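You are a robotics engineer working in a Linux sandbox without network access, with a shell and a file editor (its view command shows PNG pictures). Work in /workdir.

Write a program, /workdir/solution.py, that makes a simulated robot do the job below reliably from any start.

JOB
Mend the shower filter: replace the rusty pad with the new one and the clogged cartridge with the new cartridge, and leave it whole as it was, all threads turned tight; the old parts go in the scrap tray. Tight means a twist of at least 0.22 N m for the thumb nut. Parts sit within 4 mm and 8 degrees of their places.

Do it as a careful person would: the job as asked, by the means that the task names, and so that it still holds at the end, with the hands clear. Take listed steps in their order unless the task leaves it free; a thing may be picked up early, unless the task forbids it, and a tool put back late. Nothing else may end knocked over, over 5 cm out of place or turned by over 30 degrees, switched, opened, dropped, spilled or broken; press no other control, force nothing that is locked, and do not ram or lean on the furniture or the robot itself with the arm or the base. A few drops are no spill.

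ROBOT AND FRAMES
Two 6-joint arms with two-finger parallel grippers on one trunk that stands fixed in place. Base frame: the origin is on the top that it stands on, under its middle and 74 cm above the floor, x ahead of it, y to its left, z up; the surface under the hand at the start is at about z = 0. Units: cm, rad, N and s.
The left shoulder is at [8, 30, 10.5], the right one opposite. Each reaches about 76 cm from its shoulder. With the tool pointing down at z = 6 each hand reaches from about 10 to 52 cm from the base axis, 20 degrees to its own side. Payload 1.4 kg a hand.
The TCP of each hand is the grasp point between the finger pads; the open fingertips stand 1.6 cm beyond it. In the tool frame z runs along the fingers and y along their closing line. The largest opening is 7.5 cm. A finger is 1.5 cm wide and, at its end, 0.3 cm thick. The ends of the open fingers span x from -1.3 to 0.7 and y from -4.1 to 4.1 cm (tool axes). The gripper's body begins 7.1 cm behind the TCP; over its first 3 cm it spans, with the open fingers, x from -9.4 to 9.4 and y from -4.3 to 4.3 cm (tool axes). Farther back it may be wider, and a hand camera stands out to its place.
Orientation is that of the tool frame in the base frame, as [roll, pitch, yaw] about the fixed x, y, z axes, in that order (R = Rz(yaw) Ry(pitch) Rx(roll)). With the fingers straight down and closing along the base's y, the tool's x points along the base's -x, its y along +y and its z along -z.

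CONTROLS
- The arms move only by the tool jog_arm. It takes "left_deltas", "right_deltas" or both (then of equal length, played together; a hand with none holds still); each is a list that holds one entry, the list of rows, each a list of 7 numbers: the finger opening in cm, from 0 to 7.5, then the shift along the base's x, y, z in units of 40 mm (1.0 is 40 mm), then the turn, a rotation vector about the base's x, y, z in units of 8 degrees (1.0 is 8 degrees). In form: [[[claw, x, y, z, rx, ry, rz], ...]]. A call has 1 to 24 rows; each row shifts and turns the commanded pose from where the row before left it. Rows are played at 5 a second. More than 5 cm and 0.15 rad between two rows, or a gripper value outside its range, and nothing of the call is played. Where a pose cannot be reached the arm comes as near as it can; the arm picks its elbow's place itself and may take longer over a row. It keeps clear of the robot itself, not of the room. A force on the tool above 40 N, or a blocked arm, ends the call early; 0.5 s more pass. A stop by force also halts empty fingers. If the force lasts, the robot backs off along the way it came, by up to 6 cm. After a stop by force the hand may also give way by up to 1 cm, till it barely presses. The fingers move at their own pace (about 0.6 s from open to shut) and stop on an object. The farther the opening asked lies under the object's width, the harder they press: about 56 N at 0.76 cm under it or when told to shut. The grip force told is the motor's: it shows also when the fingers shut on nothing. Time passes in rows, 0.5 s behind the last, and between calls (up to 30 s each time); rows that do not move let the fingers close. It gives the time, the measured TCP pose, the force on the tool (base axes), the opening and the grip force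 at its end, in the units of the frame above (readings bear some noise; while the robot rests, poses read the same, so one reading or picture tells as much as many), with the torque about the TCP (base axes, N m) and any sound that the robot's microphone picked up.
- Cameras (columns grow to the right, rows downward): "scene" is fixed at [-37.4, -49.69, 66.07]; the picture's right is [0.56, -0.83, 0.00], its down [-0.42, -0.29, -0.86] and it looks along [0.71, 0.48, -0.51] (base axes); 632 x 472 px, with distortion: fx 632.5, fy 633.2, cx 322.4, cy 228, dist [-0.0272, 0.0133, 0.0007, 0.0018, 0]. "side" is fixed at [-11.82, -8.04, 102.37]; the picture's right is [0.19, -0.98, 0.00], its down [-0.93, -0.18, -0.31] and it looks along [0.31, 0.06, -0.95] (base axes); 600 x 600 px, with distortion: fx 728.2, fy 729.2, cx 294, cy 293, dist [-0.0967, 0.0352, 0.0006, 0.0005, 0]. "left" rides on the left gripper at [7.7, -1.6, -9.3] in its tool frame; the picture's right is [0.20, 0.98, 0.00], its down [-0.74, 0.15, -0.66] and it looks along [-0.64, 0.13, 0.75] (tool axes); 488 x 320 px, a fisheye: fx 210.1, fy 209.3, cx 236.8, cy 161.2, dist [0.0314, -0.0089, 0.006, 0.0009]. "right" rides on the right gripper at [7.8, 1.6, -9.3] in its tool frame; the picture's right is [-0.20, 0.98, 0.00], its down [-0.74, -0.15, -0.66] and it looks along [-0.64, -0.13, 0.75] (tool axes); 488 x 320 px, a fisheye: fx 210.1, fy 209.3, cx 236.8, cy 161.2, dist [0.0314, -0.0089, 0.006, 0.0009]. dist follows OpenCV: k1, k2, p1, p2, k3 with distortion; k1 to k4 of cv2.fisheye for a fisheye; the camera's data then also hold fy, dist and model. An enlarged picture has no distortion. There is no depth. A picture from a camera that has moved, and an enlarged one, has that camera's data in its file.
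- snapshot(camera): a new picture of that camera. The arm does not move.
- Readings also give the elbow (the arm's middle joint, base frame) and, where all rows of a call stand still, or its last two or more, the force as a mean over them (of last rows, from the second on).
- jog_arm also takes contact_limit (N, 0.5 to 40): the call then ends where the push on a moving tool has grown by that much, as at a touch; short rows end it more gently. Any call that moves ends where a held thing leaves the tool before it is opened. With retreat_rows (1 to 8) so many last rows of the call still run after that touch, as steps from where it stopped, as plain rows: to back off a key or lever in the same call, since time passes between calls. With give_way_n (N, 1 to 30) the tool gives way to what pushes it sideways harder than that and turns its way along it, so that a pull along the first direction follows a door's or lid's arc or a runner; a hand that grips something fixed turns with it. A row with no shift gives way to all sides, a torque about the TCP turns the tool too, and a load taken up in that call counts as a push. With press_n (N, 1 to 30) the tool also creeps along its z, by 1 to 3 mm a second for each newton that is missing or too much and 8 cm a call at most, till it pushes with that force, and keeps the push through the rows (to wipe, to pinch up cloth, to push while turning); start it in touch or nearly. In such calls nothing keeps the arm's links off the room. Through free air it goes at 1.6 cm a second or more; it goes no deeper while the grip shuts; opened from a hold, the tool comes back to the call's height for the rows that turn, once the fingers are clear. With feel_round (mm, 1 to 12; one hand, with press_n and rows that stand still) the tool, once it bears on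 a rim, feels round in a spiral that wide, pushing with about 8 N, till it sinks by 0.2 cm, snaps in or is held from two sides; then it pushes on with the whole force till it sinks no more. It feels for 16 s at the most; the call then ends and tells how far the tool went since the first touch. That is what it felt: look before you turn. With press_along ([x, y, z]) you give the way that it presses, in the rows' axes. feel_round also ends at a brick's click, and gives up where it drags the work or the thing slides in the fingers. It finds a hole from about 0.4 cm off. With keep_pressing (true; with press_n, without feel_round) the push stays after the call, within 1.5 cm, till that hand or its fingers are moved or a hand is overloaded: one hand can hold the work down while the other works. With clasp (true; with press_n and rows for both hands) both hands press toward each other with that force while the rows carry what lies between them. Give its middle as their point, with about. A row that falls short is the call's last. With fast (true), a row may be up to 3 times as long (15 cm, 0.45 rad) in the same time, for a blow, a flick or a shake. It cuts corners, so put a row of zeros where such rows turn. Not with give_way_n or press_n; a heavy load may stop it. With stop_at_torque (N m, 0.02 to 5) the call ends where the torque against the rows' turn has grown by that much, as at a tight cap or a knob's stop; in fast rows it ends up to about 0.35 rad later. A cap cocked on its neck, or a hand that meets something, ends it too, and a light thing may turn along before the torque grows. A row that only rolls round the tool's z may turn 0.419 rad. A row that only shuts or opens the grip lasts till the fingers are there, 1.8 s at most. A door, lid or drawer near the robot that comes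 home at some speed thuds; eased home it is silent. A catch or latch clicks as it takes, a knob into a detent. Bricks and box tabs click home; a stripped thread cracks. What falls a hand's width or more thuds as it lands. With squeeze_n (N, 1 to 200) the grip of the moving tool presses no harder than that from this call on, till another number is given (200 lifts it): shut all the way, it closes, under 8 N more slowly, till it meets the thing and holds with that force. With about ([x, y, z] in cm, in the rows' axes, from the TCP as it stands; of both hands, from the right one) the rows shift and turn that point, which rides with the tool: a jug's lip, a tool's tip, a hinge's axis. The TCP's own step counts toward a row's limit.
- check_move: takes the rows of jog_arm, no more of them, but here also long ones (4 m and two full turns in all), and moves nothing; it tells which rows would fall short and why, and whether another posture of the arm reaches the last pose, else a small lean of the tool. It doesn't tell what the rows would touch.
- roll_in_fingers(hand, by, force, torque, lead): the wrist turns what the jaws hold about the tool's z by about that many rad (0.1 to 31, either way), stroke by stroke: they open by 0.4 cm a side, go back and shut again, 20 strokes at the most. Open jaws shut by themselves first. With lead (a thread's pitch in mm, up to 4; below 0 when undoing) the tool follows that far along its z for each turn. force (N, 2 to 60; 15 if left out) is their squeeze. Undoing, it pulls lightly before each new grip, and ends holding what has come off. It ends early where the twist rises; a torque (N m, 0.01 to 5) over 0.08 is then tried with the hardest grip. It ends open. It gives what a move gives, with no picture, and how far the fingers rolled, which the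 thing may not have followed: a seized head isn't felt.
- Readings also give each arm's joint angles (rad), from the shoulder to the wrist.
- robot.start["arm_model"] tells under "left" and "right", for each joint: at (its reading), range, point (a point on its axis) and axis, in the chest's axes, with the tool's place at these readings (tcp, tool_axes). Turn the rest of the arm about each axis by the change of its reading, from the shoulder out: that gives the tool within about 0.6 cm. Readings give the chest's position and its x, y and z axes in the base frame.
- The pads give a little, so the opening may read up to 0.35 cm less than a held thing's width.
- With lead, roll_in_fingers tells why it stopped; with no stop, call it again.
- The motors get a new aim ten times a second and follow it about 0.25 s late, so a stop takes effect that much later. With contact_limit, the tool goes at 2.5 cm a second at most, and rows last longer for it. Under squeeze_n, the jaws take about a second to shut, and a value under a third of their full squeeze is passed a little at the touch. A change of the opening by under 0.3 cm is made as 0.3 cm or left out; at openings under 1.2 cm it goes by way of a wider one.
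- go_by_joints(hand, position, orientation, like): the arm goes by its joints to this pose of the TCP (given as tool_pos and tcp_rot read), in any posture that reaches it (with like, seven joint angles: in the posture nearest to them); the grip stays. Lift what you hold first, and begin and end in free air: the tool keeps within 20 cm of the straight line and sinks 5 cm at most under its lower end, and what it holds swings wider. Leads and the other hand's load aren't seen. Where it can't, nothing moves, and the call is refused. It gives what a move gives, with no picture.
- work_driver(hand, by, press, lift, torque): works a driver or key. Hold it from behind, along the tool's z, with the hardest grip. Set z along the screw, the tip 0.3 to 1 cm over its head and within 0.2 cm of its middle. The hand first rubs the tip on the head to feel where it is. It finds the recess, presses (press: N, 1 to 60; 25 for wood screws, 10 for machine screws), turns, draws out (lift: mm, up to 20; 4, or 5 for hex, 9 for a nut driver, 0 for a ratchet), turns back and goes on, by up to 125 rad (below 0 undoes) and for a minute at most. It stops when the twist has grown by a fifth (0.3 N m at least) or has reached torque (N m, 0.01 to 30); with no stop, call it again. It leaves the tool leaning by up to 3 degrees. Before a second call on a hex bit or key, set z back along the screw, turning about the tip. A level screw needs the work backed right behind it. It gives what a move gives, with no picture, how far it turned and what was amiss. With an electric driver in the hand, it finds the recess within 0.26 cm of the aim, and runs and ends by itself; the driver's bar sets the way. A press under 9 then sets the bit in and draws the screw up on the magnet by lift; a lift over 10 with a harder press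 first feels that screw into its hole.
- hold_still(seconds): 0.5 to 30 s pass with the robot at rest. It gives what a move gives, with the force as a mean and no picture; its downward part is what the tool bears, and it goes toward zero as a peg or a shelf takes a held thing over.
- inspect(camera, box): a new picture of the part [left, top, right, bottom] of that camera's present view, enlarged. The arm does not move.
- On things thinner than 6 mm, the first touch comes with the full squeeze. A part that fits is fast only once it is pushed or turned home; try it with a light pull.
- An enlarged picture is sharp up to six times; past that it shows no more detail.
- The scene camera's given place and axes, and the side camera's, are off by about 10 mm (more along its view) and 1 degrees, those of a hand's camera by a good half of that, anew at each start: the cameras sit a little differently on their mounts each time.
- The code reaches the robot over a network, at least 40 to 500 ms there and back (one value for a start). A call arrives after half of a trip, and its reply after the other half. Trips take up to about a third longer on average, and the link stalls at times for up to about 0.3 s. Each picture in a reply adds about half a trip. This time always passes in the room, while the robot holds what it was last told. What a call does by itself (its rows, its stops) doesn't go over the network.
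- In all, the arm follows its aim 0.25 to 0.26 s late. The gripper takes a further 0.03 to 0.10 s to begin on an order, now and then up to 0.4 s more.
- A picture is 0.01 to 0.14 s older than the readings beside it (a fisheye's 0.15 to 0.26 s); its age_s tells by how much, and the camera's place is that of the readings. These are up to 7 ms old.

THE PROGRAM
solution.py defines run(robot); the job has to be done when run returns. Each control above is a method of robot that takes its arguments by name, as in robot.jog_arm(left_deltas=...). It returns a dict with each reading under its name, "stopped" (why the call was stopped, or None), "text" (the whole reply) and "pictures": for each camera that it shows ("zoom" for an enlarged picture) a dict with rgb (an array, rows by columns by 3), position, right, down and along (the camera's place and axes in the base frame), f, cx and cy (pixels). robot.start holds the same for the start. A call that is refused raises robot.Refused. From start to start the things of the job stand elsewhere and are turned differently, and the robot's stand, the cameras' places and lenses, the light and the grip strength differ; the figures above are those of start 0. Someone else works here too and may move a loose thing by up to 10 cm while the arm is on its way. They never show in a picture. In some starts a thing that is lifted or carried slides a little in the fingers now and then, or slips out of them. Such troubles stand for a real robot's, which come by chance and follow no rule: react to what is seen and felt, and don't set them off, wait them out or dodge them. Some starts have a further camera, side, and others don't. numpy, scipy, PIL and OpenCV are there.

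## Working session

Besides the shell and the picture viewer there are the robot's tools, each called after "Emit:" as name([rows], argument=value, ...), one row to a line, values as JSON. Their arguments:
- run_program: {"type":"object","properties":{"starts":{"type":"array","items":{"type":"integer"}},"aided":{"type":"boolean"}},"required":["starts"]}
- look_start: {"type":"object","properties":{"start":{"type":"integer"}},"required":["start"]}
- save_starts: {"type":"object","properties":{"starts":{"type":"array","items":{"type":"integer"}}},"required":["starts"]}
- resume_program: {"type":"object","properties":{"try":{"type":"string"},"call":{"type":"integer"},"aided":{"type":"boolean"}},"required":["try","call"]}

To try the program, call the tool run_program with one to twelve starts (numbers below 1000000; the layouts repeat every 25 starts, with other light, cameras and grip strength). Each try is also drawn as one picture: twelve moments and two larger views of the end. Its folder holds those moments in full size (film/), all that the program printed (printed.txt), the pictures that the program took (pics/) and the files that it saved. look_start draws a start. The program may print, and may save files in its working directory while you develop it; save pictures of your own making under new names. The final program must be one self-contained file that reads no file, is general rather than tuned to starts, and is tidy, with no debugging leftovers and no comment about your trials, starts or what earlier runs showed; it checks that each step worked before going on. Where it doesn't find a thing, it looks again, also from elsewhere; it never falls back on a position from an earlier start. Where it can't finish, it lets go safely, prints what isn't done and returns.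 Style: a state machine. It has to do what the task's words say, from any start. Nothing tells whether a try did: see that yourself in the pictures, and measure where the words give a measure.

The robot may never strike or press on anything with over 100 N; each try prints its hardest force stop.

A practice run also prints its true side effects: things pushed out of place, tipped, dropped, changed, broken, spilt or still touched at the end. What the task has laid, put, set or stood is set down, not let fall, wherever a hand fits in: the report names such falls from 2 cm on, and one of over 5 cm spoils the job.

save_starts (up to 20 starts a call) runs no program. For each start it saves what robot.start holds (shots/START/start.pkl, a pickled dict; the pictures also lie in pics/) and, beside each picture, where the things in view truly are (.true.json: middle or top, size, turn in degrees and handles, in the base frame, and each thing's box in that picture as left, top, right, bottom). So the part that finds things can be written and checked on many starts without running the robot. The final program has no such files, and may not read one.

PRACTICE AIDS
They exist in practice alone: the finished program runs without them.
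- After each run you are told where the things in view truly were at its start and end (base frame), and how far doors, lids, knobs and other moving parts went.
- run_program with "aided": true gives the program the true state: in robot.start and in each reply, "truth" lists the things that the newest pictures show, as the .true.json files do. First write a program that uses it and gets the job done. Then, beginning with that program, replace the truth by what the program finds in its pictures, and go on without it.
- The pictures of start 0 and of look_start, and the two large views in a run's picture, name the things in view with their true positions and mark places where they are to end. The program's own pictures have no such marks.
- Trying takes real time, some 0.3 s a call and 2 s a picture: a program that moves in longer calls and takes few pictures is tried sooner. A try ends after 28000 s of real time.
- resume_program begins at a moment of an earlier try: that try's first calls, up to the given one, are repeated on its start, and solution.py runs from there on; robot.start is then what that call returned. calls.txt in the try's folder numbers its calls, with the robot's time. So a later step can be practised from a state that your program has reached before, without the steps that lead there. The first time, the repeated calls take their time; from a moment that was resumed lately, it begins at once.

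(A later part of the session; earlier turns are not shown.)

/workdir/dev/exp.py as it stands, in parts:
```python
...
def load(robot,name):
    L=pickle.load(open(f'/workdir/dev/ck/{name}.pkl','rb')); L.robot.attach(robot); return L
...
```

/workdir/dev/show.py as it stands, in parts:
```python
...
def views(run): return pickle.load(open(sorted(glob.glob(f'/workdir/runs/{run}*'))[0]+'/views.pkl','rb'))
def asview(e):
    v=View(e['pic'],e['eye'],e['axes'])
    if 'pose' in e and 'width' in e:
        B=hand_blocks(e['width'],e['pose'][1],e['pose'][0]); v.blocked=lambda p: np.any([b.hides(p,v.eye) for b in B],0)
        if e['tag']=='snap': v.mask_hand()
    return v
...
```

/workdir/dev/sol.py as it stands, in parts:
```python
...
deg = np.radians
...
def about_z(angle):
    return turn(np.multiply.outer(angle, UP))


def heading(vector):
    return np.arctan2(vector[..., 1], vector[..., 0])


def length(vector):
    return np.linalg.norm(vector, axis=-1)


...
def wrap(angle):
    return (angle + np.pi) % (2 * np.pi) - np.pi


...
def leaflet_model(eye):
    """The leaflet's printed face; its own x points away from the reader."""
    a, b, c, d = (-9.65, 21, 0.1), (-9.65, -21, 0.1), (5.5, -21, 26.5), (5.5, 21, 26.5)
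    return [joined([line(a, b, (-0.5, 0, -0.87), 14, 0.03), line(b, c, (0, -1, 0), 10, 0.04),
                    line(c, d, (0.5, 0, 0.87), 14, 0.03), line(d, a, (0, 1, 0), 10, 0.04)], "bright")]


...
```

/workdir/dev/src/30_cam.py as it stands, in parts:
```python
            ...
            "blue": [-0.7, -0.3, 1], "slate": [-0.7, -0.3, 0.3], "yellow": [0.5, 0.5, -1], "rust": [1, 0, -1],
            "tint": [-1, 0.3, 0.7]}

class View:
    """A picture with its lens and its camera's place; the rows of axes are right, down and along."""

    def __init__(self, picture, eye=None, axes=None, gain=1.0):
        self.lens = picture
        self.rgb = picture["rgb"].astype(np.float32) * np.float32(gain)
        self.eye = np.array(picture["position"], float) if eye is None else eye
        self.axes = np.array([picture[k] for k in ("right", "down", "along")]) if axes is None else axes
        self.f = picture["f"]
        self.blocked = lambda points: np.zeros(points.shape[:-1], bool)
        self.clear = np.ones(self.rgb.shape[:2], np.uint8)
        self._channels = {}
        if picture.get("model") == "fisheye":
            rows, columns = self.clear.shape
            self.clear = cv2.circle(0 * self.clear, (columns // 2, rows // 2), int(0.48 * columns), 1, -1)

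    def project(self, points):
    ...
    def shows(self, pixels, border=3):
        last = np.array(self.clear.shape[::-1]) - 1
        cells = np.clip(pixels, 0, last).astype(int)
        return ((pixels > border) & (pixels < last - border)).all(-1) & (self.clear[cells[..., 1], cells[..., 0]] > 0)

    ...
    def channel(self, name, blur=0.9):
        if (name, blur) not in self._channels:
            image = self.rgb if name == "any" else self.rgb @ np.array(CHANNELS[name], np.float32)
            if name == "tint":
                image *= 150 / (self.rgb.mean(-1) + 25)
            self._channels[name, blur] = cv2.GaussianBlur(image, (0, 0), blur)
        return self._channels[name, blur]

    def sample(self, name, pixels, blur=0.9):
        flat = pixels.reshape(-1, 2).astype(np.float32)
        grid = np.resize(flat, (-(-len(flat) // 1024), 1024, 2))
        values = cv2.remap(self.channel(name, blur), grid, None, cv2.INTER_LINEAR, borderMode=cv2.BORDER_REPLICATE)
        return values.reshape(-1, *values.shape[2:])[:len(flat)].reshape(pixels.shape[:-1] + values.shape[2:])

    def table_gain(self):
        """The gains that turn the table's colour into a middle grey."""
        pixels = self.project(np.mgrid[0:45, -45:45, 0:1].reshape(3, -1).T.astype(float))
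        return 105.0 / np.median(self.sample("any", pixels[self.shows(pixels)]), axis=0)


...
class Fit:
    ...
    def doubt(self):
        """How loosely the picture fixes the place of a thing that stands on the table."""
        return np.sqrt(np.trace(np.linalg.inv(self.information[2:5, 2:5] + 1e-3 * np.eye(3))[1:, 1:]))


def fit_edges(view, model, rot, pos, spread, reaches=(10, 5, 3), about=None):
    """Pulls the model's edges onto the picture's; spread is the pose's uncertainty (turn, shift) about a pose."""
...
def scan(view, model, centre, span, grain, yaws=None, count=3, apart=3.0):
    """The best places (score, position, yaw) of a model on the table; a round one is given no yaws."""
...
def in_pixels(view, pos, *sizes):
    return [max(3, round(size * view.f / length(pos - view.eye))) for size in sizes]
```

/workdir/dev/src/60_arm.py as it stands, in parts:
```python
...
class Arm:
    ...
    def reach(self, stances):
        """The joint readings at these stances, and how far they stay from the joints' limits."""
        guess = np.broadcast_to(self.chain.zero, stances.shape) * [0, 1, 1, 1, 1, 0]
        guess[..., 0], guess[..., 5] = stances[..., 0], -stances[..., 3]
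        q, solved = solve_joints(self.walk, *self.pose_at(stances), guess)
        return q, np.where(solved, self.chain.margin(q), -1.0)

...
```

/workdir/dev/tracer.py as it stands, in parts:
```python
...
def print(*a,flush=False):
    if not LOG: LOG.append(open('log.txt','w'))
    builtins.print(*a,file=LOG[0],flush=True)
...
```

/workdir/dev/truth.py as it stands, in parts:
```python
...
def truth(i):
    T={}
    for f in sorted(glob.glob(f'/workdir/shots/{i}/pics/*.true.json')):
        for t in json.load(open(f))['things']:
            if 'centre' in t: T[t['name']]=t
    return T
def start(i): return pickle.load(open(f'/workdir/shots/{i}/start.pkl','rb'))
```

```bash
cd /workdir/dev && cat src/80_job.py; cat tracer.py
```

```text
# ---------------------------------------------------------------- the job

TIGHT = 0.45                # N m beyond the joints' friction, with a good margin over what is asked
NUT_TRAVEL = 0.78           # from its seat to the end of the thread
MOST_SETBACKS = 14
AIMS = np.vstack([np.zeros(3), circle(0.2, 0, 5)[0], np.zeros(3), circle(0.38, 0, 8)[0], np.zeros(3)])


class Job:
    """The state machine. Each state is a method that does one step, checks it and returns the next state."""

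    def __init__(self, robot):
        self.robot, self.bench = robot, Bench(robot)
        self.planner = Planner(self.bench)
        self.nut, ring, self.bell, disc, old_cartridge, old_pad, new_pad, new_cartridge = self.bench.parts
        self.scrap = [old_cartridge, old_pad]
        self.wanted = [new_pad, new_cartridge, disc, self.bell, ring, self.nut]
        self.move, self.tight, self.setbacks = None, False, 0

    def step(self, state):
        try:
            return state()
        except (Trouble, self.robot.Refused) as trouble:
            print(f"{state.__name__}: {trouble}")
            self.setbacks += 1
            return self.recover if self.setbacks <= MOST_SETBACKS else self.give_up

    # ---- getting to know the bench

    def calibrate(self):
        bench = self.bench
        for arm in bench.arms:
            for stance in (REST, *LOOKOUTS[:3]):
                bench.go(arm, stance)
                if bench.sight_fingers(arm):
                    break
            else:
                raise Trouble(f"the {arm.side} camera does not make out its fingers")
        bench.find_filter()
        for arm in bench.arms:
            bench.make_way(arm)
            bench.sight_all_round(arm, 3, careful=True)
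        bench.fix_site()
        return self.survey

    def survey(self):
        self.bench.survey()
        return self.refine

    def refine(self):
        """Calibrates the arms in the postures in which they will work at the rod."""
        bench = self.bench
        for arm in bench.arms:
            bench.make_way(arm)
            bench.sight_all_round(arm, 4)
            for stance in self.planner.working_stances(arm):
                arm.travel_to(stance)
                bench.sight_filter(arm)
        self.planner.keep_room_for(self.bell)
        return self.choose

    # ---- what comes next

    def next_step(self):
        """The part that is to be moved next and its goal, as they follow from where the parts are."""
        stack = sorted((part for part in self.bench.parts if part.place == "rod"), key=lambda part: part.seat + part.height)
        for part in self.scrap:
            if part.place not in ("rod", "tray"):
                return part, "tray"
        if stack != self.wanted[:len(stack)]:
            return stack[-1], "tray" if stack[-1] in self.scrap else "table"
        if len(stack) < len(self.wanted):
            return self.wanted[len(stack)], "rod"
        return (None, None) if self.tight else (self.nut, "table")

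    def choose(self):
        if self.bench.missing():
            return self.find
        part, goal = self.next_step()
        if part is None:
            return self.check
        self.move = self.planner.move(part, goal)
        if self.move is None:
            raise Trouble(f"neither hand gets the {part.name} to the {goal}")
        return self.take

    def find(self):
        for part in self.bench.parts:
            if part.place == "unknown" and part.base is not None:
                self.bench.search_near(part)
        self.bench.survey()
        return self.choose

    # ---- taking a part

    def take(self):
        part, arm, hold = self.move.part, self.move.arm, self.move.hold
        yaw, hover = self.planner.best_yaw(arm, part, hold, part.base, part.place), part.hover(part.place)
        self.bench.make_way(arm)
        arm.grip(part.opening)
        arm.travel(*hold.tool(arm, part.base + hover * UP, yaw))
        if part is self.nut and part.place == "rod":
            return self.unscrew
        for rise, span in ((hover, 2.5), (0.25, 0.7)):
            arm.line(*hold.tool(arm, part.base + rise * UP, yaw))
            if part.place != "rod":
                seen = look_at(arm, part, part.base, span)
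                if seen is None or length(seen - part.base) > span + 0.2:
                    arm.rise(hover - rise)
                    part.base, part.place = (part.base, "unknown") if seen is None else (seen, part.place)
                    return self.choose
                part.base = seen
                arm.line(*hold.tool(arm, seen + rise * UP, yaw), rest=0)
        self.close(part.base, yaw)
        return self.lift

    def close(self, base, yaw):
        """Shuts the fingers on the part that stands on base."""
        part, arm, hold = self.move.part, self.move.arm, self.move.hold
        arm.settle(*hold.tool(arm, base, yaw), tries=3)
        arm.grip(0, part.squeeze)
        if not -(1.3 if part.soft else 0.45) < arm.width - 2 * part.radius < 0.3:
            width = arm.width
            arm.grip(part.opening)
            raise Trouble(f"the fingers shut to {width:.1f} cm, which is not on the {part.name}")

    def bear(self, hold):
        self.move.hold, arm = hold, self.move.arm
        arm.load, arm.load_width = self.move.part.balls(hold), arm.width

    def lift(self):
        part, arm, hold = self.move.part, self.move.arm, self.move.hold
        pos, rot = arm.pose()
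        if part is not self.nut or part.place != "rod":
            hold = Hold(hold.rot, rot.T @ (part.base - pos) * [1, 0, 1])
        self.bear(hold)
        clear = part.base[2] + part.hover(part.place) if part.place != "table" else part.base[2] + 3
        part.place = "hand"
        for _ in range(8):
            if self.held_base()[2] > clear - 0.3:
                return self.thread if self.move.goal == "rod" else self.set_down
            arm.rise(min(4.0, clear - self.held_base()[2]), step=1.5)
        raise Trouble(f"the {part.name} does not come free")

    def held_base(self):
        pos, rot = self.move.arm.pose()
        return pos + rot @ self.move.hold.pos

    def measure(self):
        """Sees how the part sits in the fingers."""
        hold = look_in_fingers(self.move.arm, self.move.part, self.move.hold)
        if hold is not None:
            self.bear(hold)

    # ---- setting it down

    def set_down(self):
        move, part, arm = self.move, self.move.part, self.move.arm
        yaw = self.planner.best_yaw(arm, part, move.hold, move.target, move.goal)
        arm.travel(*move.hold.tool(arm, move.target + part.hover(move.goal) * UP, yaw))
        self.measure()
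        pos, rot = move.hold.tool(arm, move.target + 1.5 * UP, yaw)
        arm.line(pos, rot)
        arm.settle(pos, rot, 0.2, 2)
        if not arm.touch_down(3.0):
            raise Trouble(f"the {part.name} finds nothing to stand on")
        self.release(move.goal)
        seen = look_at(arm, part, part.base, 1.0)
        part.base, part.place = (part.base, "unknown") if seen is None else (seen, part.place)
        return self.choose

    def release(self, place):
        part, arm = self.move.part, self.move.arm
        part.base, part.place = self.held_base(), place
        arm.grip(part.opening)
        arm.rise(part.hover(place) + 0.3, step=2.0)

    # ---- putting it on the rod

    def thread(self):
        move, part, arm = self.move, self.move.part, self.move.arm
        yaw = self.planner.best_yaw(arm, part, move.hold, self.bench.on_rod(part.seat), "rod")
        arm.travel(*self.planner.beside_rod(move, yaw))
        self.measure()
        arm.line(*move.hold.tool(arm, self.bench.on_rod(TIP + 1.0), yaw))
        for gate in part.gates:
            self.pass_gate(gate, yaw)
        if part is self.nut:
            return self.screw
        while self.held_base()[2] > part.seat + 1.8:
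            before = self.held_base()[2]
            arm.rise(-min(3.0, before - part.seat - 1.3), step=1.2)
            if before - self.held_base()[2] < 0.2:
                raise Trouble(f"the {part.name} sticks on the rod")
        if not arm.touch_down(2.8) or abs(self.held_base()[2] - part.seat) > 0.5:
            raise Trouble(f"the {part.name} does not reach its seat")
        self.release("rod")
        part.base = self.bench.on_rod(part.seat)
        return self.choose

    def pass_gate(self, gate, yaw):
        """Gets the part's base past a height at which it may catch, aiming ever farther round the rod's axis."""
        move, arm = self.move, self.move.arm
        rim = gate
        for aim in AIMS:
            pos, rot = move.hold.tool(arm, self.bench.on_rod(gate + 0.5) + aim, yaw)
            arm.line(pos, rot, step=1.5)
            arm.settle(pos, rot, 0.07, 5)
            arm.rise(gate - 0.85 - self.held_base()[2], step=0.4, rest=2)
            rim = max(rim, self.held_base()[2])
            if self.held_base()[2] < rim - 0.3:
                return
            arm.rise(1.6)
            if move.part is not self.bell:
                self.measure()
        raise Trouble(f"the {move.part.name} does not go on the rod")

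    # ---- the nut

    def grip_nut(self, height, yaw):
        arm, axis = self.move.arm, self.bench.on_rod(height)
        arm.grip(2 * self.nut.radius + 1.2)
        arm.swing(axis, yaw, rest=0)
        self.close(axis, yaw)

    def unscrew(self):
        arm, nut, axis = self.move.arm, self.nut, self.bench.on_rod(0)
        stroke = self.planner.stroke(arm, nut, self.move.hold)
        arm.line(*self.move.hold.tool(arm, nut.base, stroke.entry))
        for _ in range(int(deg(9 * 360) / stroke.span)):
            self.grip_nut(nut.base[2], stroke.low)
            before = arm.pose()[0][2]
            arm.swing(axis, stroke.high, rise=0.6, rest=2)
            if arm.pose()[0][2] - before > 0.35:
                arm.swing(axis, stroke.entry, rise=0.8)
                return self.lift
            arm.rise(-0.55, rest=0)
            nut.base[2] = min(nut.base[2] + PITCH * stroke.span / deg(360), nut.seat + NUT_TRAVEL)
        raise Trouble("the thumb nut does not come off")

    def screw(self):
        """Runs the nut down until the twist rises, then tightens it in small steps."""
        arm, nut, axis = self.move.arm, self.nut, self.bench.on_rod(0)
        stroke = self.planner.stroke(arm, nut, self.move.hold)
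        arm.swing(axis, stroke.low, rest=2)
        nut.base, nut.place = self.bench.on_rod(nut.seat + NUT_TRAVEL), "rod"
        self.move.hold, idle, snug = self.move.grasp, [arm.torque[2]], False
        for _ in range(int(deg(10 * 360) / stroke.span)):
            self.grip_nut(nut.base[2], stroke.high)
            if not snug:
                arm.rise(-0.15 * (len(idle) < 4), rest=0)
                snug = bool(arm.swing(axis, stroke.low, rest=2, stop_at_torque=0.2))
                idle += [] if snug else [arm.torque[2]]
                snug = snug or arm.torque[2] > np.median(idle) + 0.2
                nut.base[2] = max(nut.base[2] - PITCH * stroke.span / deg(360), nut.seat)
                continue
            twists = []
            while arm.yaw_at(axis) > stroke.low and len(twists) < 50 and not self.tight:
                arm.swing(axis, arm.yaw_at(axis) - deg(3), rest=2)
                twists.append(arm.torque[2] - np.median(idle))
                self.tight = min([0, *twists][-2:]) > TIGHT and arm.width > 2 * nut.radius - 0.5
            if self.tight:
                arm.swing(axis, arm.yaw_at(axis) + deg(3), rest=0)
                arm.grip(nut.opening)
                arm.swing(axis, stroke.entry)
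                arm.rise(nut.hover("rod") + 0.3)
                return self.choose
            snug = twists[-1] > 0.15
        raise Trouble("the thumb nut does not get tight")

    # ---- the end

    def check(self):
        for arm in self.bench.arms:
            self.bench.go(arm, REST)
        print("The filter is mended.")
        return None

    def recover(self):
        return self.give_up

    def give_up(self):
        print("Not done.")
        return None


def run(robot):
    job = Job(robot)
    state = job.calibrate
    while state is not None:
        state = job.step(state)
"""dev wrapper: logs looks and states, keeps views, pickles the job at each state"""
from harness import *
import harness, sol, time
from sol import *
np.set_printoptions(precision=2,suppress=True,linewidth=220)
P=None; JOB=None
import builtins
LOG=[]
def print(*a,flush=False):
    if not LOG: LOG.append(open('log.txt','w'))
    builtins.print(*a,file=LOG[0],flush=True)
def both(*a): print(*a); builtins.print(*a)
sol.print=lambda *a: both('!!',P.n,*a)
def T(n):
    t=P.truth.get(n) if P else None
    return t
def tinfo(n,base=None,h=0):
    t=T(n)
    if t is None: return ''
    c=np.array(t['centre'],float)
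    return ' | true %s tilt %s'%(c,t['tilt'])+('' if base is None else ' err %s'%(base+h/2*UP-c))
_fit=sol.fit_edges; FITS=[]
def fit_edges(view,model,*a,**k):
    f=_fit(view,model,*a,**k); FITS.append((view,model,f)); return f
sol.fit_edges=fit_edges
def bestfit():
    return max(FITS,key=lambda x:x[2].score) if FITS else None
def store(tag,**k):
    b=bestfit()
    if b is None: return '-'
    v,m,f=b; keep(v,tag,rot=f.rot,pos=f.pos,n=P.n,truth={a:dict(t) for a,t in P.truth.items()},**k)
    return 'v%d %.2f/%d'%(len(harness.VIEWS)-1,f.score,f.count)
_look_at=sol.look_at
def look_at(arm,part,base,span,*a,**k):
    FITS.clear(); r=_look_at(arm,part,base,span,*a,**k); s=store('at '+part.name,name=part.name,base=np.array(base),span=span,pose=arm.pose(),width=arm.width)
    print('   look',arm.side[0],part.name,s,'NONE' if r is None else 'at %s moved %s'%(r,r-base),tinfo(part.name,r,part.height)); return r
sol.look_at=look_at
_lif=sol.look_in_fingers
def look_in_fingers(arm,part,hold):
    FITS.clear(); r=_lif(arm,part,hold); pos,rot=arm.pose(); s=store('in '+part.name,name=part.name,hold=(hold.rot,hold.pos),pose=(pos,rot),width=arm.width)
    h=r or hold; c=pos+rot@(h.pos+part.height/2*h.rot[:,2])
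    print('   hand',arm.side[0],part.name,s,'NONE' if r is None else 'shift %s turn %s'%(hold.rot.T@(r.pos-hold.pos),np.degrees(turn_of(hold.rot.T@r.rot))[:2]),'w',arm.width,tinfo(part.name,c)); return r
sol.look_in_fingers=look_in_fingers
def wrapm(cls,name,after):
    f=getattr(cls,name)
    def g(self,*a,**k):
        FITS.clear(); r=f(self,*a,**k); after(self,r,*a,**k); return r
    g.__name__=name; setattr(cls,name,g)
def st(arm):
    s=arm.stance(*arm.pose()); return '(%.0f,%.0f,%.0f,%.0f,%.0f)'%(np.degrees(s[0]),s[1],s[2],np.degrees(s[3]),np.degrees(s[4]))
def _sf(b,r,arm,site=None):
    x=bestfit(); s=store('filter')
    print('   sight',arm.side[0],st(arm),s,r,'tip off mm',None if b.site is None else (x[2].pos+16*x[2].rot[:,2]-b.on_rod(16))*10,np.round(x[2].shares,2))
wrapm(Bench,'sight_filter',_sf)
wrapm(Bench,'sight_fingers',lambda b,r,arm: print('   fingers',arm.side[0],store('fingers'),r))
wrapm(Bench,'find_square',lambda b,r,view,model,*a: print('   square',model.__name__,store(model.__name__),r,[(round(f.score,2),f.count) for v,m,f in FITS],tinfo('leaflet' if 'leaf' in model.__name__ else 'scrap tray')))
wrapm(Arm,'touch_down',lambda arm,r,d: print('   touch',r,'base',JOB.held_base(),'F',arm.force))
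_snap=Arm.snapshot
def snapshot(arm):
    v=_snap(arm); keep(v,'snap',n=P.n,truth={a:dict(t) for a,t in P.truth.items()},pose=arm.pose(),width=arm.width); print('   snap',arm.side[0],st(arm),'v%d'%(len(harness.VIEWS)-1)); return v
Arm.snapshot=snapshot
_jog=Arm.jog
def jog(arm,rows,**k):
    r=_jog(arm,rows,**k)
    if r: print('   STOP',arm.side[0],P.n,r,st(arm))
    t=P.last['text']
    for l in t.split('\n'):
        if not l.startswith(('t:','left','right','chest')): print('   TEXT',P.n,l[:200])
    return r
Arm.jog=jog
_swing=Arm.swing; SW=[]
def swing(arm,axis,yaw,rise=0.0,**k):
    z=arm.pose()[0][2]; y=arm.yaw_at(axis); r=_swing(arm,axis,yaw,rise,**k)
    if arm.claw==0: SW.append('%.0f/%.2f/%.2f'%(np.degrees(arm.yaw_at(axis)-y),arm.pose()[0][2]-z,arm.torque[2])+('!' if r else ''))
    return r
Arm.swing=swing
_rise=Arm.rise
def rise(arm,h,**k):
    p=arm.pose()[0]; r=_rise(arm,h,**k)
    if len(arm.load) and h<-.7: print('   sink %.2f'%h,'did',arm.pose()[0]-p,'base-rod',JOB.held_base()-JOB.bench.on_rod(0),'F',arm.force)
    return r
Arm.rise=rise
def drive(robot,ck=None,stop=None,first=None):
    global P,JOB
    LOG.clear(); harness.VIEWS.clear()
    if ck:
        JOB,name=pickle.load(open(ck,'rb')); P=JOB.robot; P.attach(robot); state=getattr(JOB,first or name)
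    else:
        P=Proxy(robot); JOB=Job(P); state=JOB.calibrate
    t0=time.time(); c0=time.process_time()
    try:
        while state is not None:
            m=JOB.move; name=state.__name__
            if name!='choose':
                print('[%d t%.0f real%.0f cpu%.0f] %s'%(P.n,P.last['t'],time.time()-t0,time.process_time()-c0,name),*([m.part.name,m.arm.side,'%s>%s'%(m.part.place,m.goal),m.target,'tilt %.0f'%np.degrees(np.arctan2(m.grasp.rot[2,0],-m.grasp.rot[2,2]))] if name=='take' else []),flush=True)
            pickle.dump((JOB,name),open('ck_%04d_%s.pkl'%(P.n,name),'wb'))
            if stop and stop(JOB,name): break
            state=JOB.step(state)
            if SW: print('   swings',' '.join(SW),tinfo('thumb nut')); SW.clear()
            if name in('calibrate',): print('   site',JOB.bench.site,tinfo('filter bell'))
        both('end: calls',P.n,'t',P.last['t'],'real %.0f cpu %.0f'%(time.time()-t0,time.process_time()-c0),'setbacks',JOB.setbacks)
    except Exception: both(traceback.format_exc())
    finally: dump(P)
```

```bash
cd /workdir/dev && cat harness.py show.py dbg.py mont.py v1.py v2.py f1.py truth.py build.py; ls ../runs | tail -20; cat ../solution.py
```

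```text
"""dev harness: logging proxy, checkpoints, overlays"""
import sys,pickle,os,time,traceback; sys.path.insert(0,'/workdir/dev')
import numpy as np, cv2
import sol
from dbg import *
np.set_printoptions(precision=2,suppress=True,linewidth=220)
class Proxy:
    def __init__(s,robot): s.r=robot; s.start=robot.start; s.Refused=robot.Refused; s.n=0; s.log=[]; s.truth={}; s.last=robot.start; s.see(robot.start)
    def see(s,r):
        t=r.get('truth')
        if t:
            for x in (t if isinstance(t,list) else t.values()):
                if isinstance(x,dict) and 'centre' in x: s.truth[x['name']]=x
    def __getstate__(s): return dict(n=s.n,truth=s.truth)
    def __setstate__(s,d): s.__dict__.update(d)
    def attach(s,robot): s.r=robot; s.start=robot.start; s.Refused=robot.Refused; s.log=[]; s.last=robot.start
    def __getattr__(s,name):
        if name.startswith('_') or name in ('r','log','start'): raise AttributeError(name)
        f=getattr(s.r,name)
        def call(**k):
            r=f(**k); s.n+=1; s.see(r); s.last=r if 't' in r else s.last
            s.log.append((s.n,name,k,{a:b for a,b in r.items() if a!='pictures'}))
            return r
        return call
    def T(s,n): return np.array(s.truth[n]['centre'],float)
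VIEWS=[]
def keep(view,tag,**k): VIEWS.append(dict(pic=view.lens,eye=view.eye,axes=view.axes,tag=tag,**k))
def dump(p): pickle.dump(VIEWS,open('views.pkl','wb')); pickle.dump(p.log,open('calls.pkl','wb'))
import sys,glob; from harness import *; from sol import *; from mont import mont
def views(run): return pickle.load(open(sorted(glob.glob(f'/workdir/runs/{run}*'))[0]+'/views.pkl','rb'))
def asview(e):
    v=View(e['pic'],e['eye'],e['axes'])
    if 'pose' in e and 'width' in e:
        B=hand_blocks(e['width'],e['pose'][1],e['pose'][0]); v.blocked=lambda p: np.any([b.hides(p,v.eye) for b in B],0)
        if e['tag']=='snap': v.mask_hand()
    return v
def pic(e,g=.7): return (255*(e['pic']['rgb']/255.)**g).astype(np.uint8)
if __name__=='__main__':
    V=views(sys.argv[1]); sel=eval('V[%s]'%sys.argv[2]) if len(sys.argv)>2 else V
    mont([label(overlay(asview(e),whole_filter_model,e['fit'].rot,e['fit'].pos) if e['tag']=='filter' else pic(e),e['tag']) for e in sel],'a',int(sys.argv[3]) if len(sys.argv)>3 else 4,int(sys.argv[4]) if len(sys.argv)>4 else 320)
import numpy as np, cv2
def overlay(view,model,rot,pos,gamma=.7,col=(0,255,0),im=None):
    if im is None: im=(255*(view.lens['rgb']/255.)**gamma).astype(np.uint8)
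    for e in model(rot.T@(view.eye-pos)):
        if not len(e.points): continue
        W=e.points@rot.T+pos; b=view.blocked(W)
        for q,bb in zip(view.project(W),b):
            if np.abs(q).max()<5000: cv2.circle(im,(int(round(q[0]*8)),int(round(q[1]*8))),8,(255,0,255) if bb else col,-1,cv2.LINE_AA,3)
    return im
def label(im,t):
    im=np.ascontiguousarray(im); cv2.putText(im,t,(4,16),0,.5,(0,0,0),3); cv2.putText(im,t,(4,16),0,.5,(255,255,0),1); return im
import cv2,numpy as np
def mont(ims,path,cols=4,size=None):
    ims=[np.ascontiguousarray(i) for i in ims]
    if size: ims=[cv2.resize(i,(size,int(size*i.shape[0]/i.shape[1])),interpolation=cv2.INTER_AREA) for i in ims]
    h=max(i.shape[0] for i in ims); w=max(i.shape[1] for i in ims)
    R=(len(ims)+cols-1)//cols; o=np.zeros((R*h,cols*w,3),np.uint8)
    for k,i in enumerate(ims): o[k//cols*h:k//cols*h+i.shape[0],k%cols*w:k%cols*w+i.shape[1]]=i
    cv2.imwrite('/workdir/view/'+path+'.png',o[...,::-1])
from show import *
V=views('022'); ims=[]
for k in (11,16,18,20,22,24):
    e=V[k]; t0=time.time(); v=asview(e); t=e['truth']['leaflet']
    im=pic(e); im[v.clear==0]//=3; im[v.clear==0,2]+=80
    for model,c,span,yaws in ((leaflet_model,np.array([52,0,0]),(20,32),deg(np.arange(-32,33,4))),(tray_model,TABLE_MIDDLE,TABLE_SPAN,deg(np.arange(-45,45,9)))):
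      for j,(sc,pos,yaw) in enumerate(scan(v,model,c,span,1.2,yaws)):
        f=fit_edges(v, model, about_z(yaw), pos, [0.003, 0.003, 0.1, 1.5, 1.5, 0.1], in_pixels(v, pos, 2, 1, 0.6))
        print(k,model.__name__,'%.2f'%sc,pos,'%.2f'%f.score,f.count,f.pos,'%.0f'%np.degrees(heading(f.rot[:,0])),'%.2f'%f.doubt(),'%.1fs'%(time.time()-t0))
        if j==0: im=overlay(v,model,f.rot,f.pos,col=(255,0,0),im=im)
    ims.append(label(im,str(k)))
mont(ims,'a',2,640)
from show import *
ims=[]
for d in sorted(glob.glob('/workdir/runs/023_*')):
    V=[e for e in pickle.load(open(d+'/views.pkl','rb')) if e['tag']=='snap']
    for e in (V[2],V[8]): ims.append(label(e['pic']['rgb'].copy(),d[-7:]))
mont(ims,'a',4,380)
import sys,time
from sol import *
from truth import *
np.set_printoptions(precision=1,suppress=True,linewidth=200)
class R:
    def __init__(s,i): s.start=start(i)
def setup(i):
    T=truth(i); b=Bench(R(i)); c=lambda n: np.array(T[n]['centre'])*[1,1,0]
    b.site=c('filter bell'); b.tray=at_height(c('scrap tray'),deg(T['scrap tray']['yaw'])); b.leaflet=at_height(c('leaflet'),deg(T['leaflet']['yaw']+90))
    for p in b.parts[6:]: p.base,p.place=c(p.name),'table'
    return b
if __name__=='__main__':
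  for i in eval(sys.argv[1]):
    b=setup(i); P=Planner(b); nut,ring,bell,disc,oc,op,npad,nc=b.parts; t0=time.time(); out=[]
    m=P.move(bell,'table'); P.kept_free=[Post(m.target,bell.radius,bell.height)] if m else []
    for part,goal in [(nut,'table'),(ring,'table'),(bell,'table'),(disc,'table'),(oc,'tray'),(op,'tray'),(npad,'rod'),(nc,'rod'),(disc,'rod'),(bell,'rod'),(ring,'rod'),(nut,'rod')]:
        if part is bell: P.kept_free=[]
        for k in range(3):
            m=P.move(part,goal)
            if m is None: out.append('!!!'+part.name+'>'+goal); part.place=goal; part.base=np.array([90,90,0.]); break
            src=b.on_rod(part.seat) if part.place=='rod' else part.base
            e0=P.ease(m.arm,part,m.hold,src[None],part.place)[0]; e1=P.ease(m.arm,part,m.hold,m.target[None],m.goal)[0]
            tilt=round(np.degrees(m.arm.stance(*m.hold.tool(m.arm,src,0.))[4]))
            s='%s%s:%s%d(%.0f/%.1f,%.0f/%.1f)'%(part.name.split()[0][0],part.name.split()[1][:3],m.arm.side[0],tilt,np.degrees(YAWS[e0.argmax()]),e0.max(),np.degrees(YAWS[e1.argmax()]),e1.max())+('>%.0f,%.0f'%tuple(m.target[:2]) if m.goal=='table' else '')
            if part is nut and goal=='table': k=P.stroke(m.arm,nut,m.hold); s+=str(np.degrees([k.low,k.high,k.entry]))
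            out.append(s); part.base,part.place=m.target,m.goal
            if m.goal==goal: break
    print(i,b.site[:2],'%.0fs'%(time.time()-t0),' '.join(out),flush=True)
import json,glob,pickle
def truth(i):
    T={}
    for f in sorted(glob.glob(f'/workdir/shots/{i}/pics/*.true.json')):
        for t in json.load(open(f))['things']:
            if 'centre' in t: T[t['name']]=t
    return T
def start(i): return pickle.load(open(f'/workdir/shots/{i}/start.pkl','rb'))
import glob
def source(): return ''.join(open(f).read() for f in sorted(glob.glob('/workdir/dev/src/*.py')))
if __name__=='__main__': open('/workdir/dev/sol.py','w').write(source())
015_start0
016_start0
017_start0
018_start0
019_start0
020_start0
021_start0
022_start0
023_start1
023_start10
023_start12
023_start13
023_start17
023_start2
023_start20
023_start22
023_start23
023_start29
023_start6
023_start9
import sys; sys.path.insert(0,'/workdir/dev')
import tracer, traceback
from sol import *
def survey(self):
    b=self.bench
    for arm in b.arms[::-1]:
        b.make_way(arm)
        for s in LOOKOUTS:
            try: b.go(arm,s); arm.snapshot()
            except Trouble as e: print(s,e)
Job.survey=survey
def run(robot): tracer.drive(robot)
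```

View /workdir/start0/pics/000_scene.png

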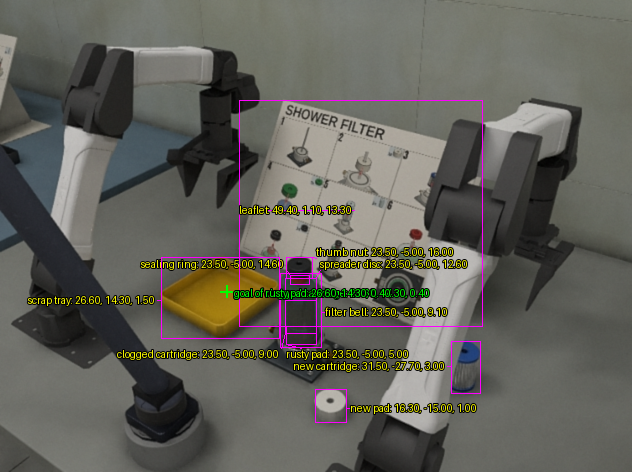

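```bash
cd /workdir/dev && python3 -c "
from truth import *
import numpy as np
for i in range(25):
    T=truth(i); s=start(i)
    print(i,list(s['pictures']), 'leaf',np.round(T['leaflet']['centre'][:2],1),round(T['leaflet']['yaw']+90),'tray',np.round(T['scrap tray']['centre'][:2],1),'filt',np.round(T['filter bell']['centre'][:2],1), np.round(s['pictures']['scene']['position']))
print(T.keys())
print(s['arm_model']['left']['axis'],s['arm_model']['right']['axis'])
print(s['arm_model']['left']['range'],s['arm_model']['right']['range'])
"
```

```text
0 ['scene', 'right', 'left', 'side'] leaf [49.4  1.1] -3 tray [26.6 14.3] filt [23.5 -5. ] [-37. -50.  66.]
1 ['scene', 'right', 'left', 'side'] leaf [58.5 -5.7] 12 tray [27.9 14.4] filt [ 28.5 -15. ] [-10.  27.  89.]
2 ['scene', 'right', 'left', 'side'] leaf [60.2 12.4] -7 tray [24.5 36.6] filt [28.5 10. ] [-54. -55.  94.]
3 ['scene', 'right', 'left', 'side'] leaf [ 53.9 -15.6] 19 tray [23.4 31. ] filt [23.5 -5. ] [-0. 71. 87.]
4 ['scene', 'right', 'left', 'side'] leaf [56.6  4.7] 0 tray [31.2 29.5] filt [28.5 10. ] [-12. -47.  80.]
5 ['scene', 'right', 'left', 'side'] leaf [ 57.2 -14.8] -4 tray [20.7 12.9] filt [ 28.5 -15. ] [-42.  70.  91.]
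6 ['scene', 'right', 'left', 'side'] leaf [52.6 -3.9] -8 tray [26.1 12.8] filt [23.5 -5. ] [-11.  46.  82.]
7 ['scene', 'right', 'left', 'side'] leaf [ 55.2 -14.8] 3 tray [20.5 12.6] filt [ 28.5 -15. ] [-17.  46.  82.]
8 ['scene', 'right', 'left', 'side'] leaf [58.6 18. ] 0 tray [27.9 38.1] filt [28.5 10. ] [-27.  63. 122.]
9 ['scene', 'right', 'left', 'side'] leaf [49.1  1.3] 6 tray [30.3 38.8] filt [23.5  5. ] [-19.  95. 105.]
10 ['scene', 'right', 'left', 'side'] leaf [ 43.6 -11.5] 1 tray [22.9 34.9] filt [18.5  0. ] [-34.  60.  72.]
11 ['scene', 'right', 'left', 'side'] leaf [58.7  1.3] 11 tray [19.3 12.6] filt [ 28.5 -10. ] [-13.  33.  90.]
12 ['scene', 'right', 'left', 'side'] leaf [54.6 11.9] 20 tray [24.9 38.1] filt [23.5 10. ] [41. 81. 67.]
13 ['scene', 'right', 'left', 'side'] leaf [41.5  0.3] 2 tray [30.7 35.2] filt [18.5 10. ] [-16. -47.  89.]
14 ['scene', 'right', 'left', 'side'] leaf [52.7 -5.3] -13 tray [27.9 30.4] filt [23.5 -5. ] [-14.  52.  87.]
15 ['scene', 'right', 'left', 'side'] leaf [ 56.1 -13.8] 7 tray [22.8 17.5] filt [ 28.5 -15. ] [-20.  55.  66.]
16 ['scene', 'right', 'left', 'side'] leaf [55.7 -2.3] -13 tray [22.9 23. ] filt [23.5  0. ] [-37. -50. 120.]
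17 ['scene', 'right', 'left', 'side'] leaf [40.9  3.1] 10 tray [30.2 40.3] filt [18.5 10. ] [-37.  61.  74.]
18 ['scene', 'right', 'left', 'side'] leaf [50.8 -4.4] 5 tray [23.3 22.3] filt [23.5 -5. ] [-38.  44.  65.]
19 ['scene', 'right', 'left', 'side'] leaf [50.1  7.2] 2 tray [29.1 17.7] filt [23.5 -5. ] [-12. -56.  89.]
20 ['scene', 'right', 'left', 'side'] leaf [ 44.5 -15.1] 0 tray [30.9 20.1] filt [18.5 -5. ] [-33.  60. 112.]
21 ['scene', 'right', 'left', 'side'] leaf [ 50.6 -11.9] 19 tray [38.7 25.8] filt [23.5  0. ] [-71.  75. 131.]
22 ['scene', 'right', 'left', 'side'] leaf [ 51.6 -22.6] 3 tray [22.2 17.8] filt [ 28.5 -15. ] [-16.  56.  72.]
23 ['scene', 'right', 'left', 'side'] leaf [51.8 16.8] 9 tray [22.6 43.9] filt [23.5 10. ] [-24.  64.  84.]
24 ['scene', 'right', 'left', 'side'] leaf [53.4 11.9] -18 tray [21.7 22. ] filt [23.5  0. ] [-71. -53. 102.]
dict_keys(['new pad', 'new cartridge', 'spreader disc', 'filter bell', 'sealing ring', 'thumb nut', 'rusty pad', 'clogged cartridge', 'leaflet', 'scrap tray'])
[[0.0, 0.0, -1.0], [0.0096, 1.0, 0.0], [0.0, 0.0, 0.0], [0.0096, 1.0, 0.0], [0.0096, 1.0, 0.0], [0.9999, -0.0096, -0.0112], [0.0113, 0.0076, 0.9999]] [[0.0, 0.0, 1.0], [-0.0083, 1.0, 0.0], [0.0, 0.0, 0.0], [-0.0083, 1.0, 0.0], [-0.0083, 1.0, 0.0], [-0.9995, -0.0083, 0.032], [-0.032, 0.0056, -0.9995]]
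[[-2.58309, 3.01942], [-1.53589, 2.05949], [0.0, 0.0], [0.03491, 3.05433], [-1.53589, 1.53589], [0.03491, 3.10669], [-2.05949, 2.05949]] [[-2.58309, 3.01942], [-1.53589, 2.05949], [0.0, 0.0], [0.03491, 3.05433], [-1.53589, 1.53589], [0.03491, 3.10669], [-2.05949, 2.05949]]
```

```bash
cd /workdir/dev && python3 - <<'E'
import re
p='src/60_arm.py'; s=open(p).read()
s=s.replace("""        guess[..., 0], guess[..., 5] = stances[..., 0], -stances[..., 3]
""","""        guess[..., [0, 5]] = stances[..., [0, 3]] * np.sign(self.chain.axes[[0, 5], 2])
""")
open(p,'w').write(s)
p='src/30_cam.py'; s=open(p).read()
s=s.replace("""            "tint": [-1, 0.3, 0.7]}""","""            "tint": [-1, 0.3, 0.7], "paper": [1 / 3] * 3}""")
s=s.replace("""                image *= 150 / (self.rgb.mean(-1) + 25)
""","""                image *= 150 / (self.rgb.mean(-1) + 25)
            elif name == "paper":
                image = 100 * np.maximum(image / self.table_level(), 1.1)
""")
s=s.replace('''    def table_gain(self):
        """The gains that turn the table's colour into a middle grey."""
        pixels = self.project(np.mgrid[0:45, -45:45, 0:1].reshape(3, -1).T.astype(float))
        return 105.0 / np.median(self.sample("any", pixels[self.shows(pixels)]), axis=0)
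''','''    def table_level(self):
        """How bright the table is."""
        pixels = self.project(np.mgrid[0:45, -45:45, 0:1].reshape(3, -1).T.astype(float))
        return float(np.median(self.sample("bright", pixels[self.shows(pixels)])))
''')
s=s.replace("def __init__(self, picture, eye=None, axes=None, gain=1.0):","def __init__(self, picture, eye=None, axes=None):").replace(' * np.float32(gain)','')
open(p,'w').write(s)
E
python3 build.py
cat > v3.py <<'E'
from show import *
import truth as TR
def leaf(ch):
    def m(eye):
        e=leaflet_model(eye)[0]; e.channel=ch; return [e]
    return m
for d in sorted(glob.glob('/workdir/runs/023_*'))[int(sys.argv[1])::2]:
    i=int(d.split('start')[1]); T=TR.truth(i); S=TR.start(i); t=T['leaflet']; tr=np.r_[t['centre'][:2],deg(t['yaw']+90)]
    V=[asview(e) for e in pickle.load(open(d+'/views.pkl','rb')) if e['tag']=='snap']
    V=[View(S['pictures']['scene']),View(S['pictures']['side'])]+V
    out=[]; t0=time.time()
    for v in V:
        res=[]
        for j,(sc,pos,yaw) in enumerate(scan(v,leaf('paper'),np.array([52,0,0]),(20,32),1.2,deg(np.arange(-32,33,4)),count=4)):
            f=fit_edges(v, leaf('bright'), about_z(yaw), pos, [0.003, 0.003, 0.1, 1.5, 1.5, 0.1], in_pixels(v, pos, 2, 1, 0.6))
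            err=np.r_[f.pos[:2]-tr[:2],20*wrap(heading(f.rot[:,0])-tr[2])]
            res.append((f.score*f.count,f.score,f.count,f.doubt(),sc,j,length(err)))
        res=[r for r in res if r[1]>.6 and r[3]<.5 and r[0]>15]
        out.append('-' if not res else '%.2f/%d s%.2f#%d e%.1f'%tuple(max(res)[k] for k in (1,2,4,5,6)))
    print(i,'%.0fs'%(time.time()-t0),' | '.join(out),flush=True)
E
python3 v3.py 0 > /tmp/a0 & python3 v3.py 1 > /tmp/a1; wait; cat /tmp/a0 /tmp/a1
```

```text
1 6s 0.94/48 s0.65#0 e3.8 | 0.98/48 s0.66#0 e0.6 | - | 0.80/25 s0.29#0 e2.0 | - | 0.81/36 s0.46#0 e2.2 | 0.94/34 s0.48#0 e1.6 | 0.93/29 s0.44#0 e2.0 | 0.89/19 s0.27#1 e1.8 | - | 1.00/25 s0.35#0 e2.6 | 0.89/28 s0.41#2 e1.6 | 1.00/28 s0.36#0 e2.3 | 1.00/30 s0.36#0 e1.6 | -
12 6s 0.62/48 s0.23#0 e0.7 | - | 0.97/32 s0.46#0 e2.3 | 1.00/18 s0.28#0 e0.6 | 1.00/30 s0.46#0 e0.4 | - | - | - | - | 1.00/28 s0.40#0 e0.7 | 0.85/26 s0.35#3 e9.6 | 0.87/38 s0.54#0 e0.6 | 1.00/31 s0.43#0 e0.7 | 1.00/26 s0.34#0 e0.7 | -
17 6s - | 1.00/48 s0.55#0 e0.4 | 0.68/31 s0.40#0 e1.5 | 1.00/24 s0.31#0 e0.8 | 1.00/37 s0.56#0 e0.3 | - | 1.00/18 s0.26#1 e0.8 | 0.86/35 s0.44#0 e1.1 | - | 0.77/31 s0.42#0 e1.5 | 0.91/33 s0.40#0 e1.0 | - | 0.97/33 s0.48#0 e1.0 | 1.00/36 s0.48#0 e0.7 | 0.93/41 s0.49#0 e0.7 | -
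20 6s 0.83/48 s0.56#0 e6.4 | 0.83/48 s0.52#0 e1.0 | - | 1.00/30 s0.45#0 e0.3 | 0.66/29 s0.29#1 e11.5 | 0.79/43 s0.52#0 e0.4 | 0.90/30 s0.43#0 e0.4 | 1.00/28 s0.40#0 e0.4 | - | 1.00/36 s0.48#0 e0.4 | 0.89/38 s0.50#0 e1.3 | - | 0.63/38 s0.37#1 e10.7 | - | -
23 6s - | - | 0.61/36 s0.31#2 e2.8 | 1.00/22 s0.32#0 e1.3 | 0.93/30 s0.34#2 e1.0 | 0.73/26 s0.38#1 e1.3 | - | 1.00/32 s0.42#1 e1.4 | - | 1.00/40 s0.63#0 e1.5 | - | 0.95/41 s0.61#0 e1.3 | 0.91/22 s0.27#0 e13.2 | 0.97/31 s0.41#0 e2.4 | 1.00/23 s0.33#0 e1.4 | -
6 6s 0.79/48 s0.49#0 e1.3 | 0.95/39 s0.43#0 e0.3 | - | 1.00/18 s0.27#0 e1.8 | 1.00/23 s0.33#1 e1.9 | 1.00/32 s0.41#1 e1.7 | 1.00/31 s0.48#0 e1.9 | 1.00/29 s0.40#0 e1.8 | - | 1.00/24 s0.33#1 e2.0 | 0.97/32 s0.47#0 e2.1 | 1.00/19 s0.27#1 e2.0 | 1.00/31 s0.42#0 e1.9 | 0.94/34 s0.45#0 e1.9 | -
10 7s - | 0.75/48 s0.53#0 e0.6 | 0.79/33 s0.38#0 e2.6 | 1.00/25 s0.35#0 e0.8 | 0.64/36 s0.28#3 e14.8 | 0.84/37 s0.48#0 e1.1 | 0.90/31 s0.46#0 e0.5 | 0.89/28 s0.39#0 e1.2 | - | 1.00/34 s0.44#0 e0.3 | 0.94/34 s0.41#0 e0.6 | - | 0.81/21 s0.24#1 e1.5 | 1.00/19 s0.24#2 e0.5 | - | -
13 6s 0.64/45 s0.47#2 e2.1 | 1.00/48 s0.71#0 e1.7 | - | 0.90/29 s0.31#1 e0.3 | 0.94/35 s0.51#0 e0.7 | - | 0.96/26 s0.38#0 e0.5 | 0.95/39 s0.48#0 e0.2 | - | 0.83/30 s0.42#0 e1.5 | 0.77/35 s0.45#0 e1.9 | - | 0.70/27 s0.32#0 e2.5 | 0.75/32 s0.32#3 e1.8 | 1.00/26 s0.32#1 e0.4 | -
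2 6s 0.96/48 s0.54#1 e0.7 | 0.85/48 s0.66#0 e0.9 | - | - | 1.00/24 s0.37#0 e1.8 | - | - | 0.93/27 s0.36#0 e0.7 | - | 0.87/39 s0.44#0 e1.3 | - | 0.87/39 s0.60#0 e1.3 | 1.00/32 s0.45#0 e1.4 | 0.73/26 s0.25#1 e1.6 | 0.85/20 s0.29#1 e1.2
22 6s - | 0.90/48 s0.62#0 e0.5 | - | 0.89/36 s0.49#0 e1.5 | 0.92/26 s0.33#1 e1.2 | 0.88/33 s0.40#0 e1.7 | 0.90/20 s0.25#1 e1.1 | 0.90/21 s0.25#0 e1.5 | - | - | - | - | - | 0.82/22 s0.28#3 e2.1 | -
29 7s 0.79/48 s0.51#0 e2.9 | 1.00/48 s0.67#0 e2.0 | - | - | 1.00/26 s0.40#0 e0.6 | 0.71/24 s0.32#2 e1.4 | 0.96/24 s0.35#0 e0.8 | 1.00/30 s0.35#2 e1.0 | - | - | - | - | 0.96/27 s0.31#1 e0.8 | 0.84/32 s0.44#0 e1.0 | 0.93/30 s0.43#0 e1.4 | -
9 6s 0.71/48 s0.45#1 e2.8 | 1.00/48 s0.69#0 e0.9 | - | 1.00/16 s0.23#0 e1.3 | 1.00/31 s0.45#0 e1.2 | - | 1.00/25 s0.35#0 e1.1 | 0.86/36 s0.47#0 e1.5 | - | - | 0.88/25 s0.34#0 e1.0 | - | 1.00/31 s0.46#0 e1.0 | 1.00/30 s0.41#0 e1.2 | -
```

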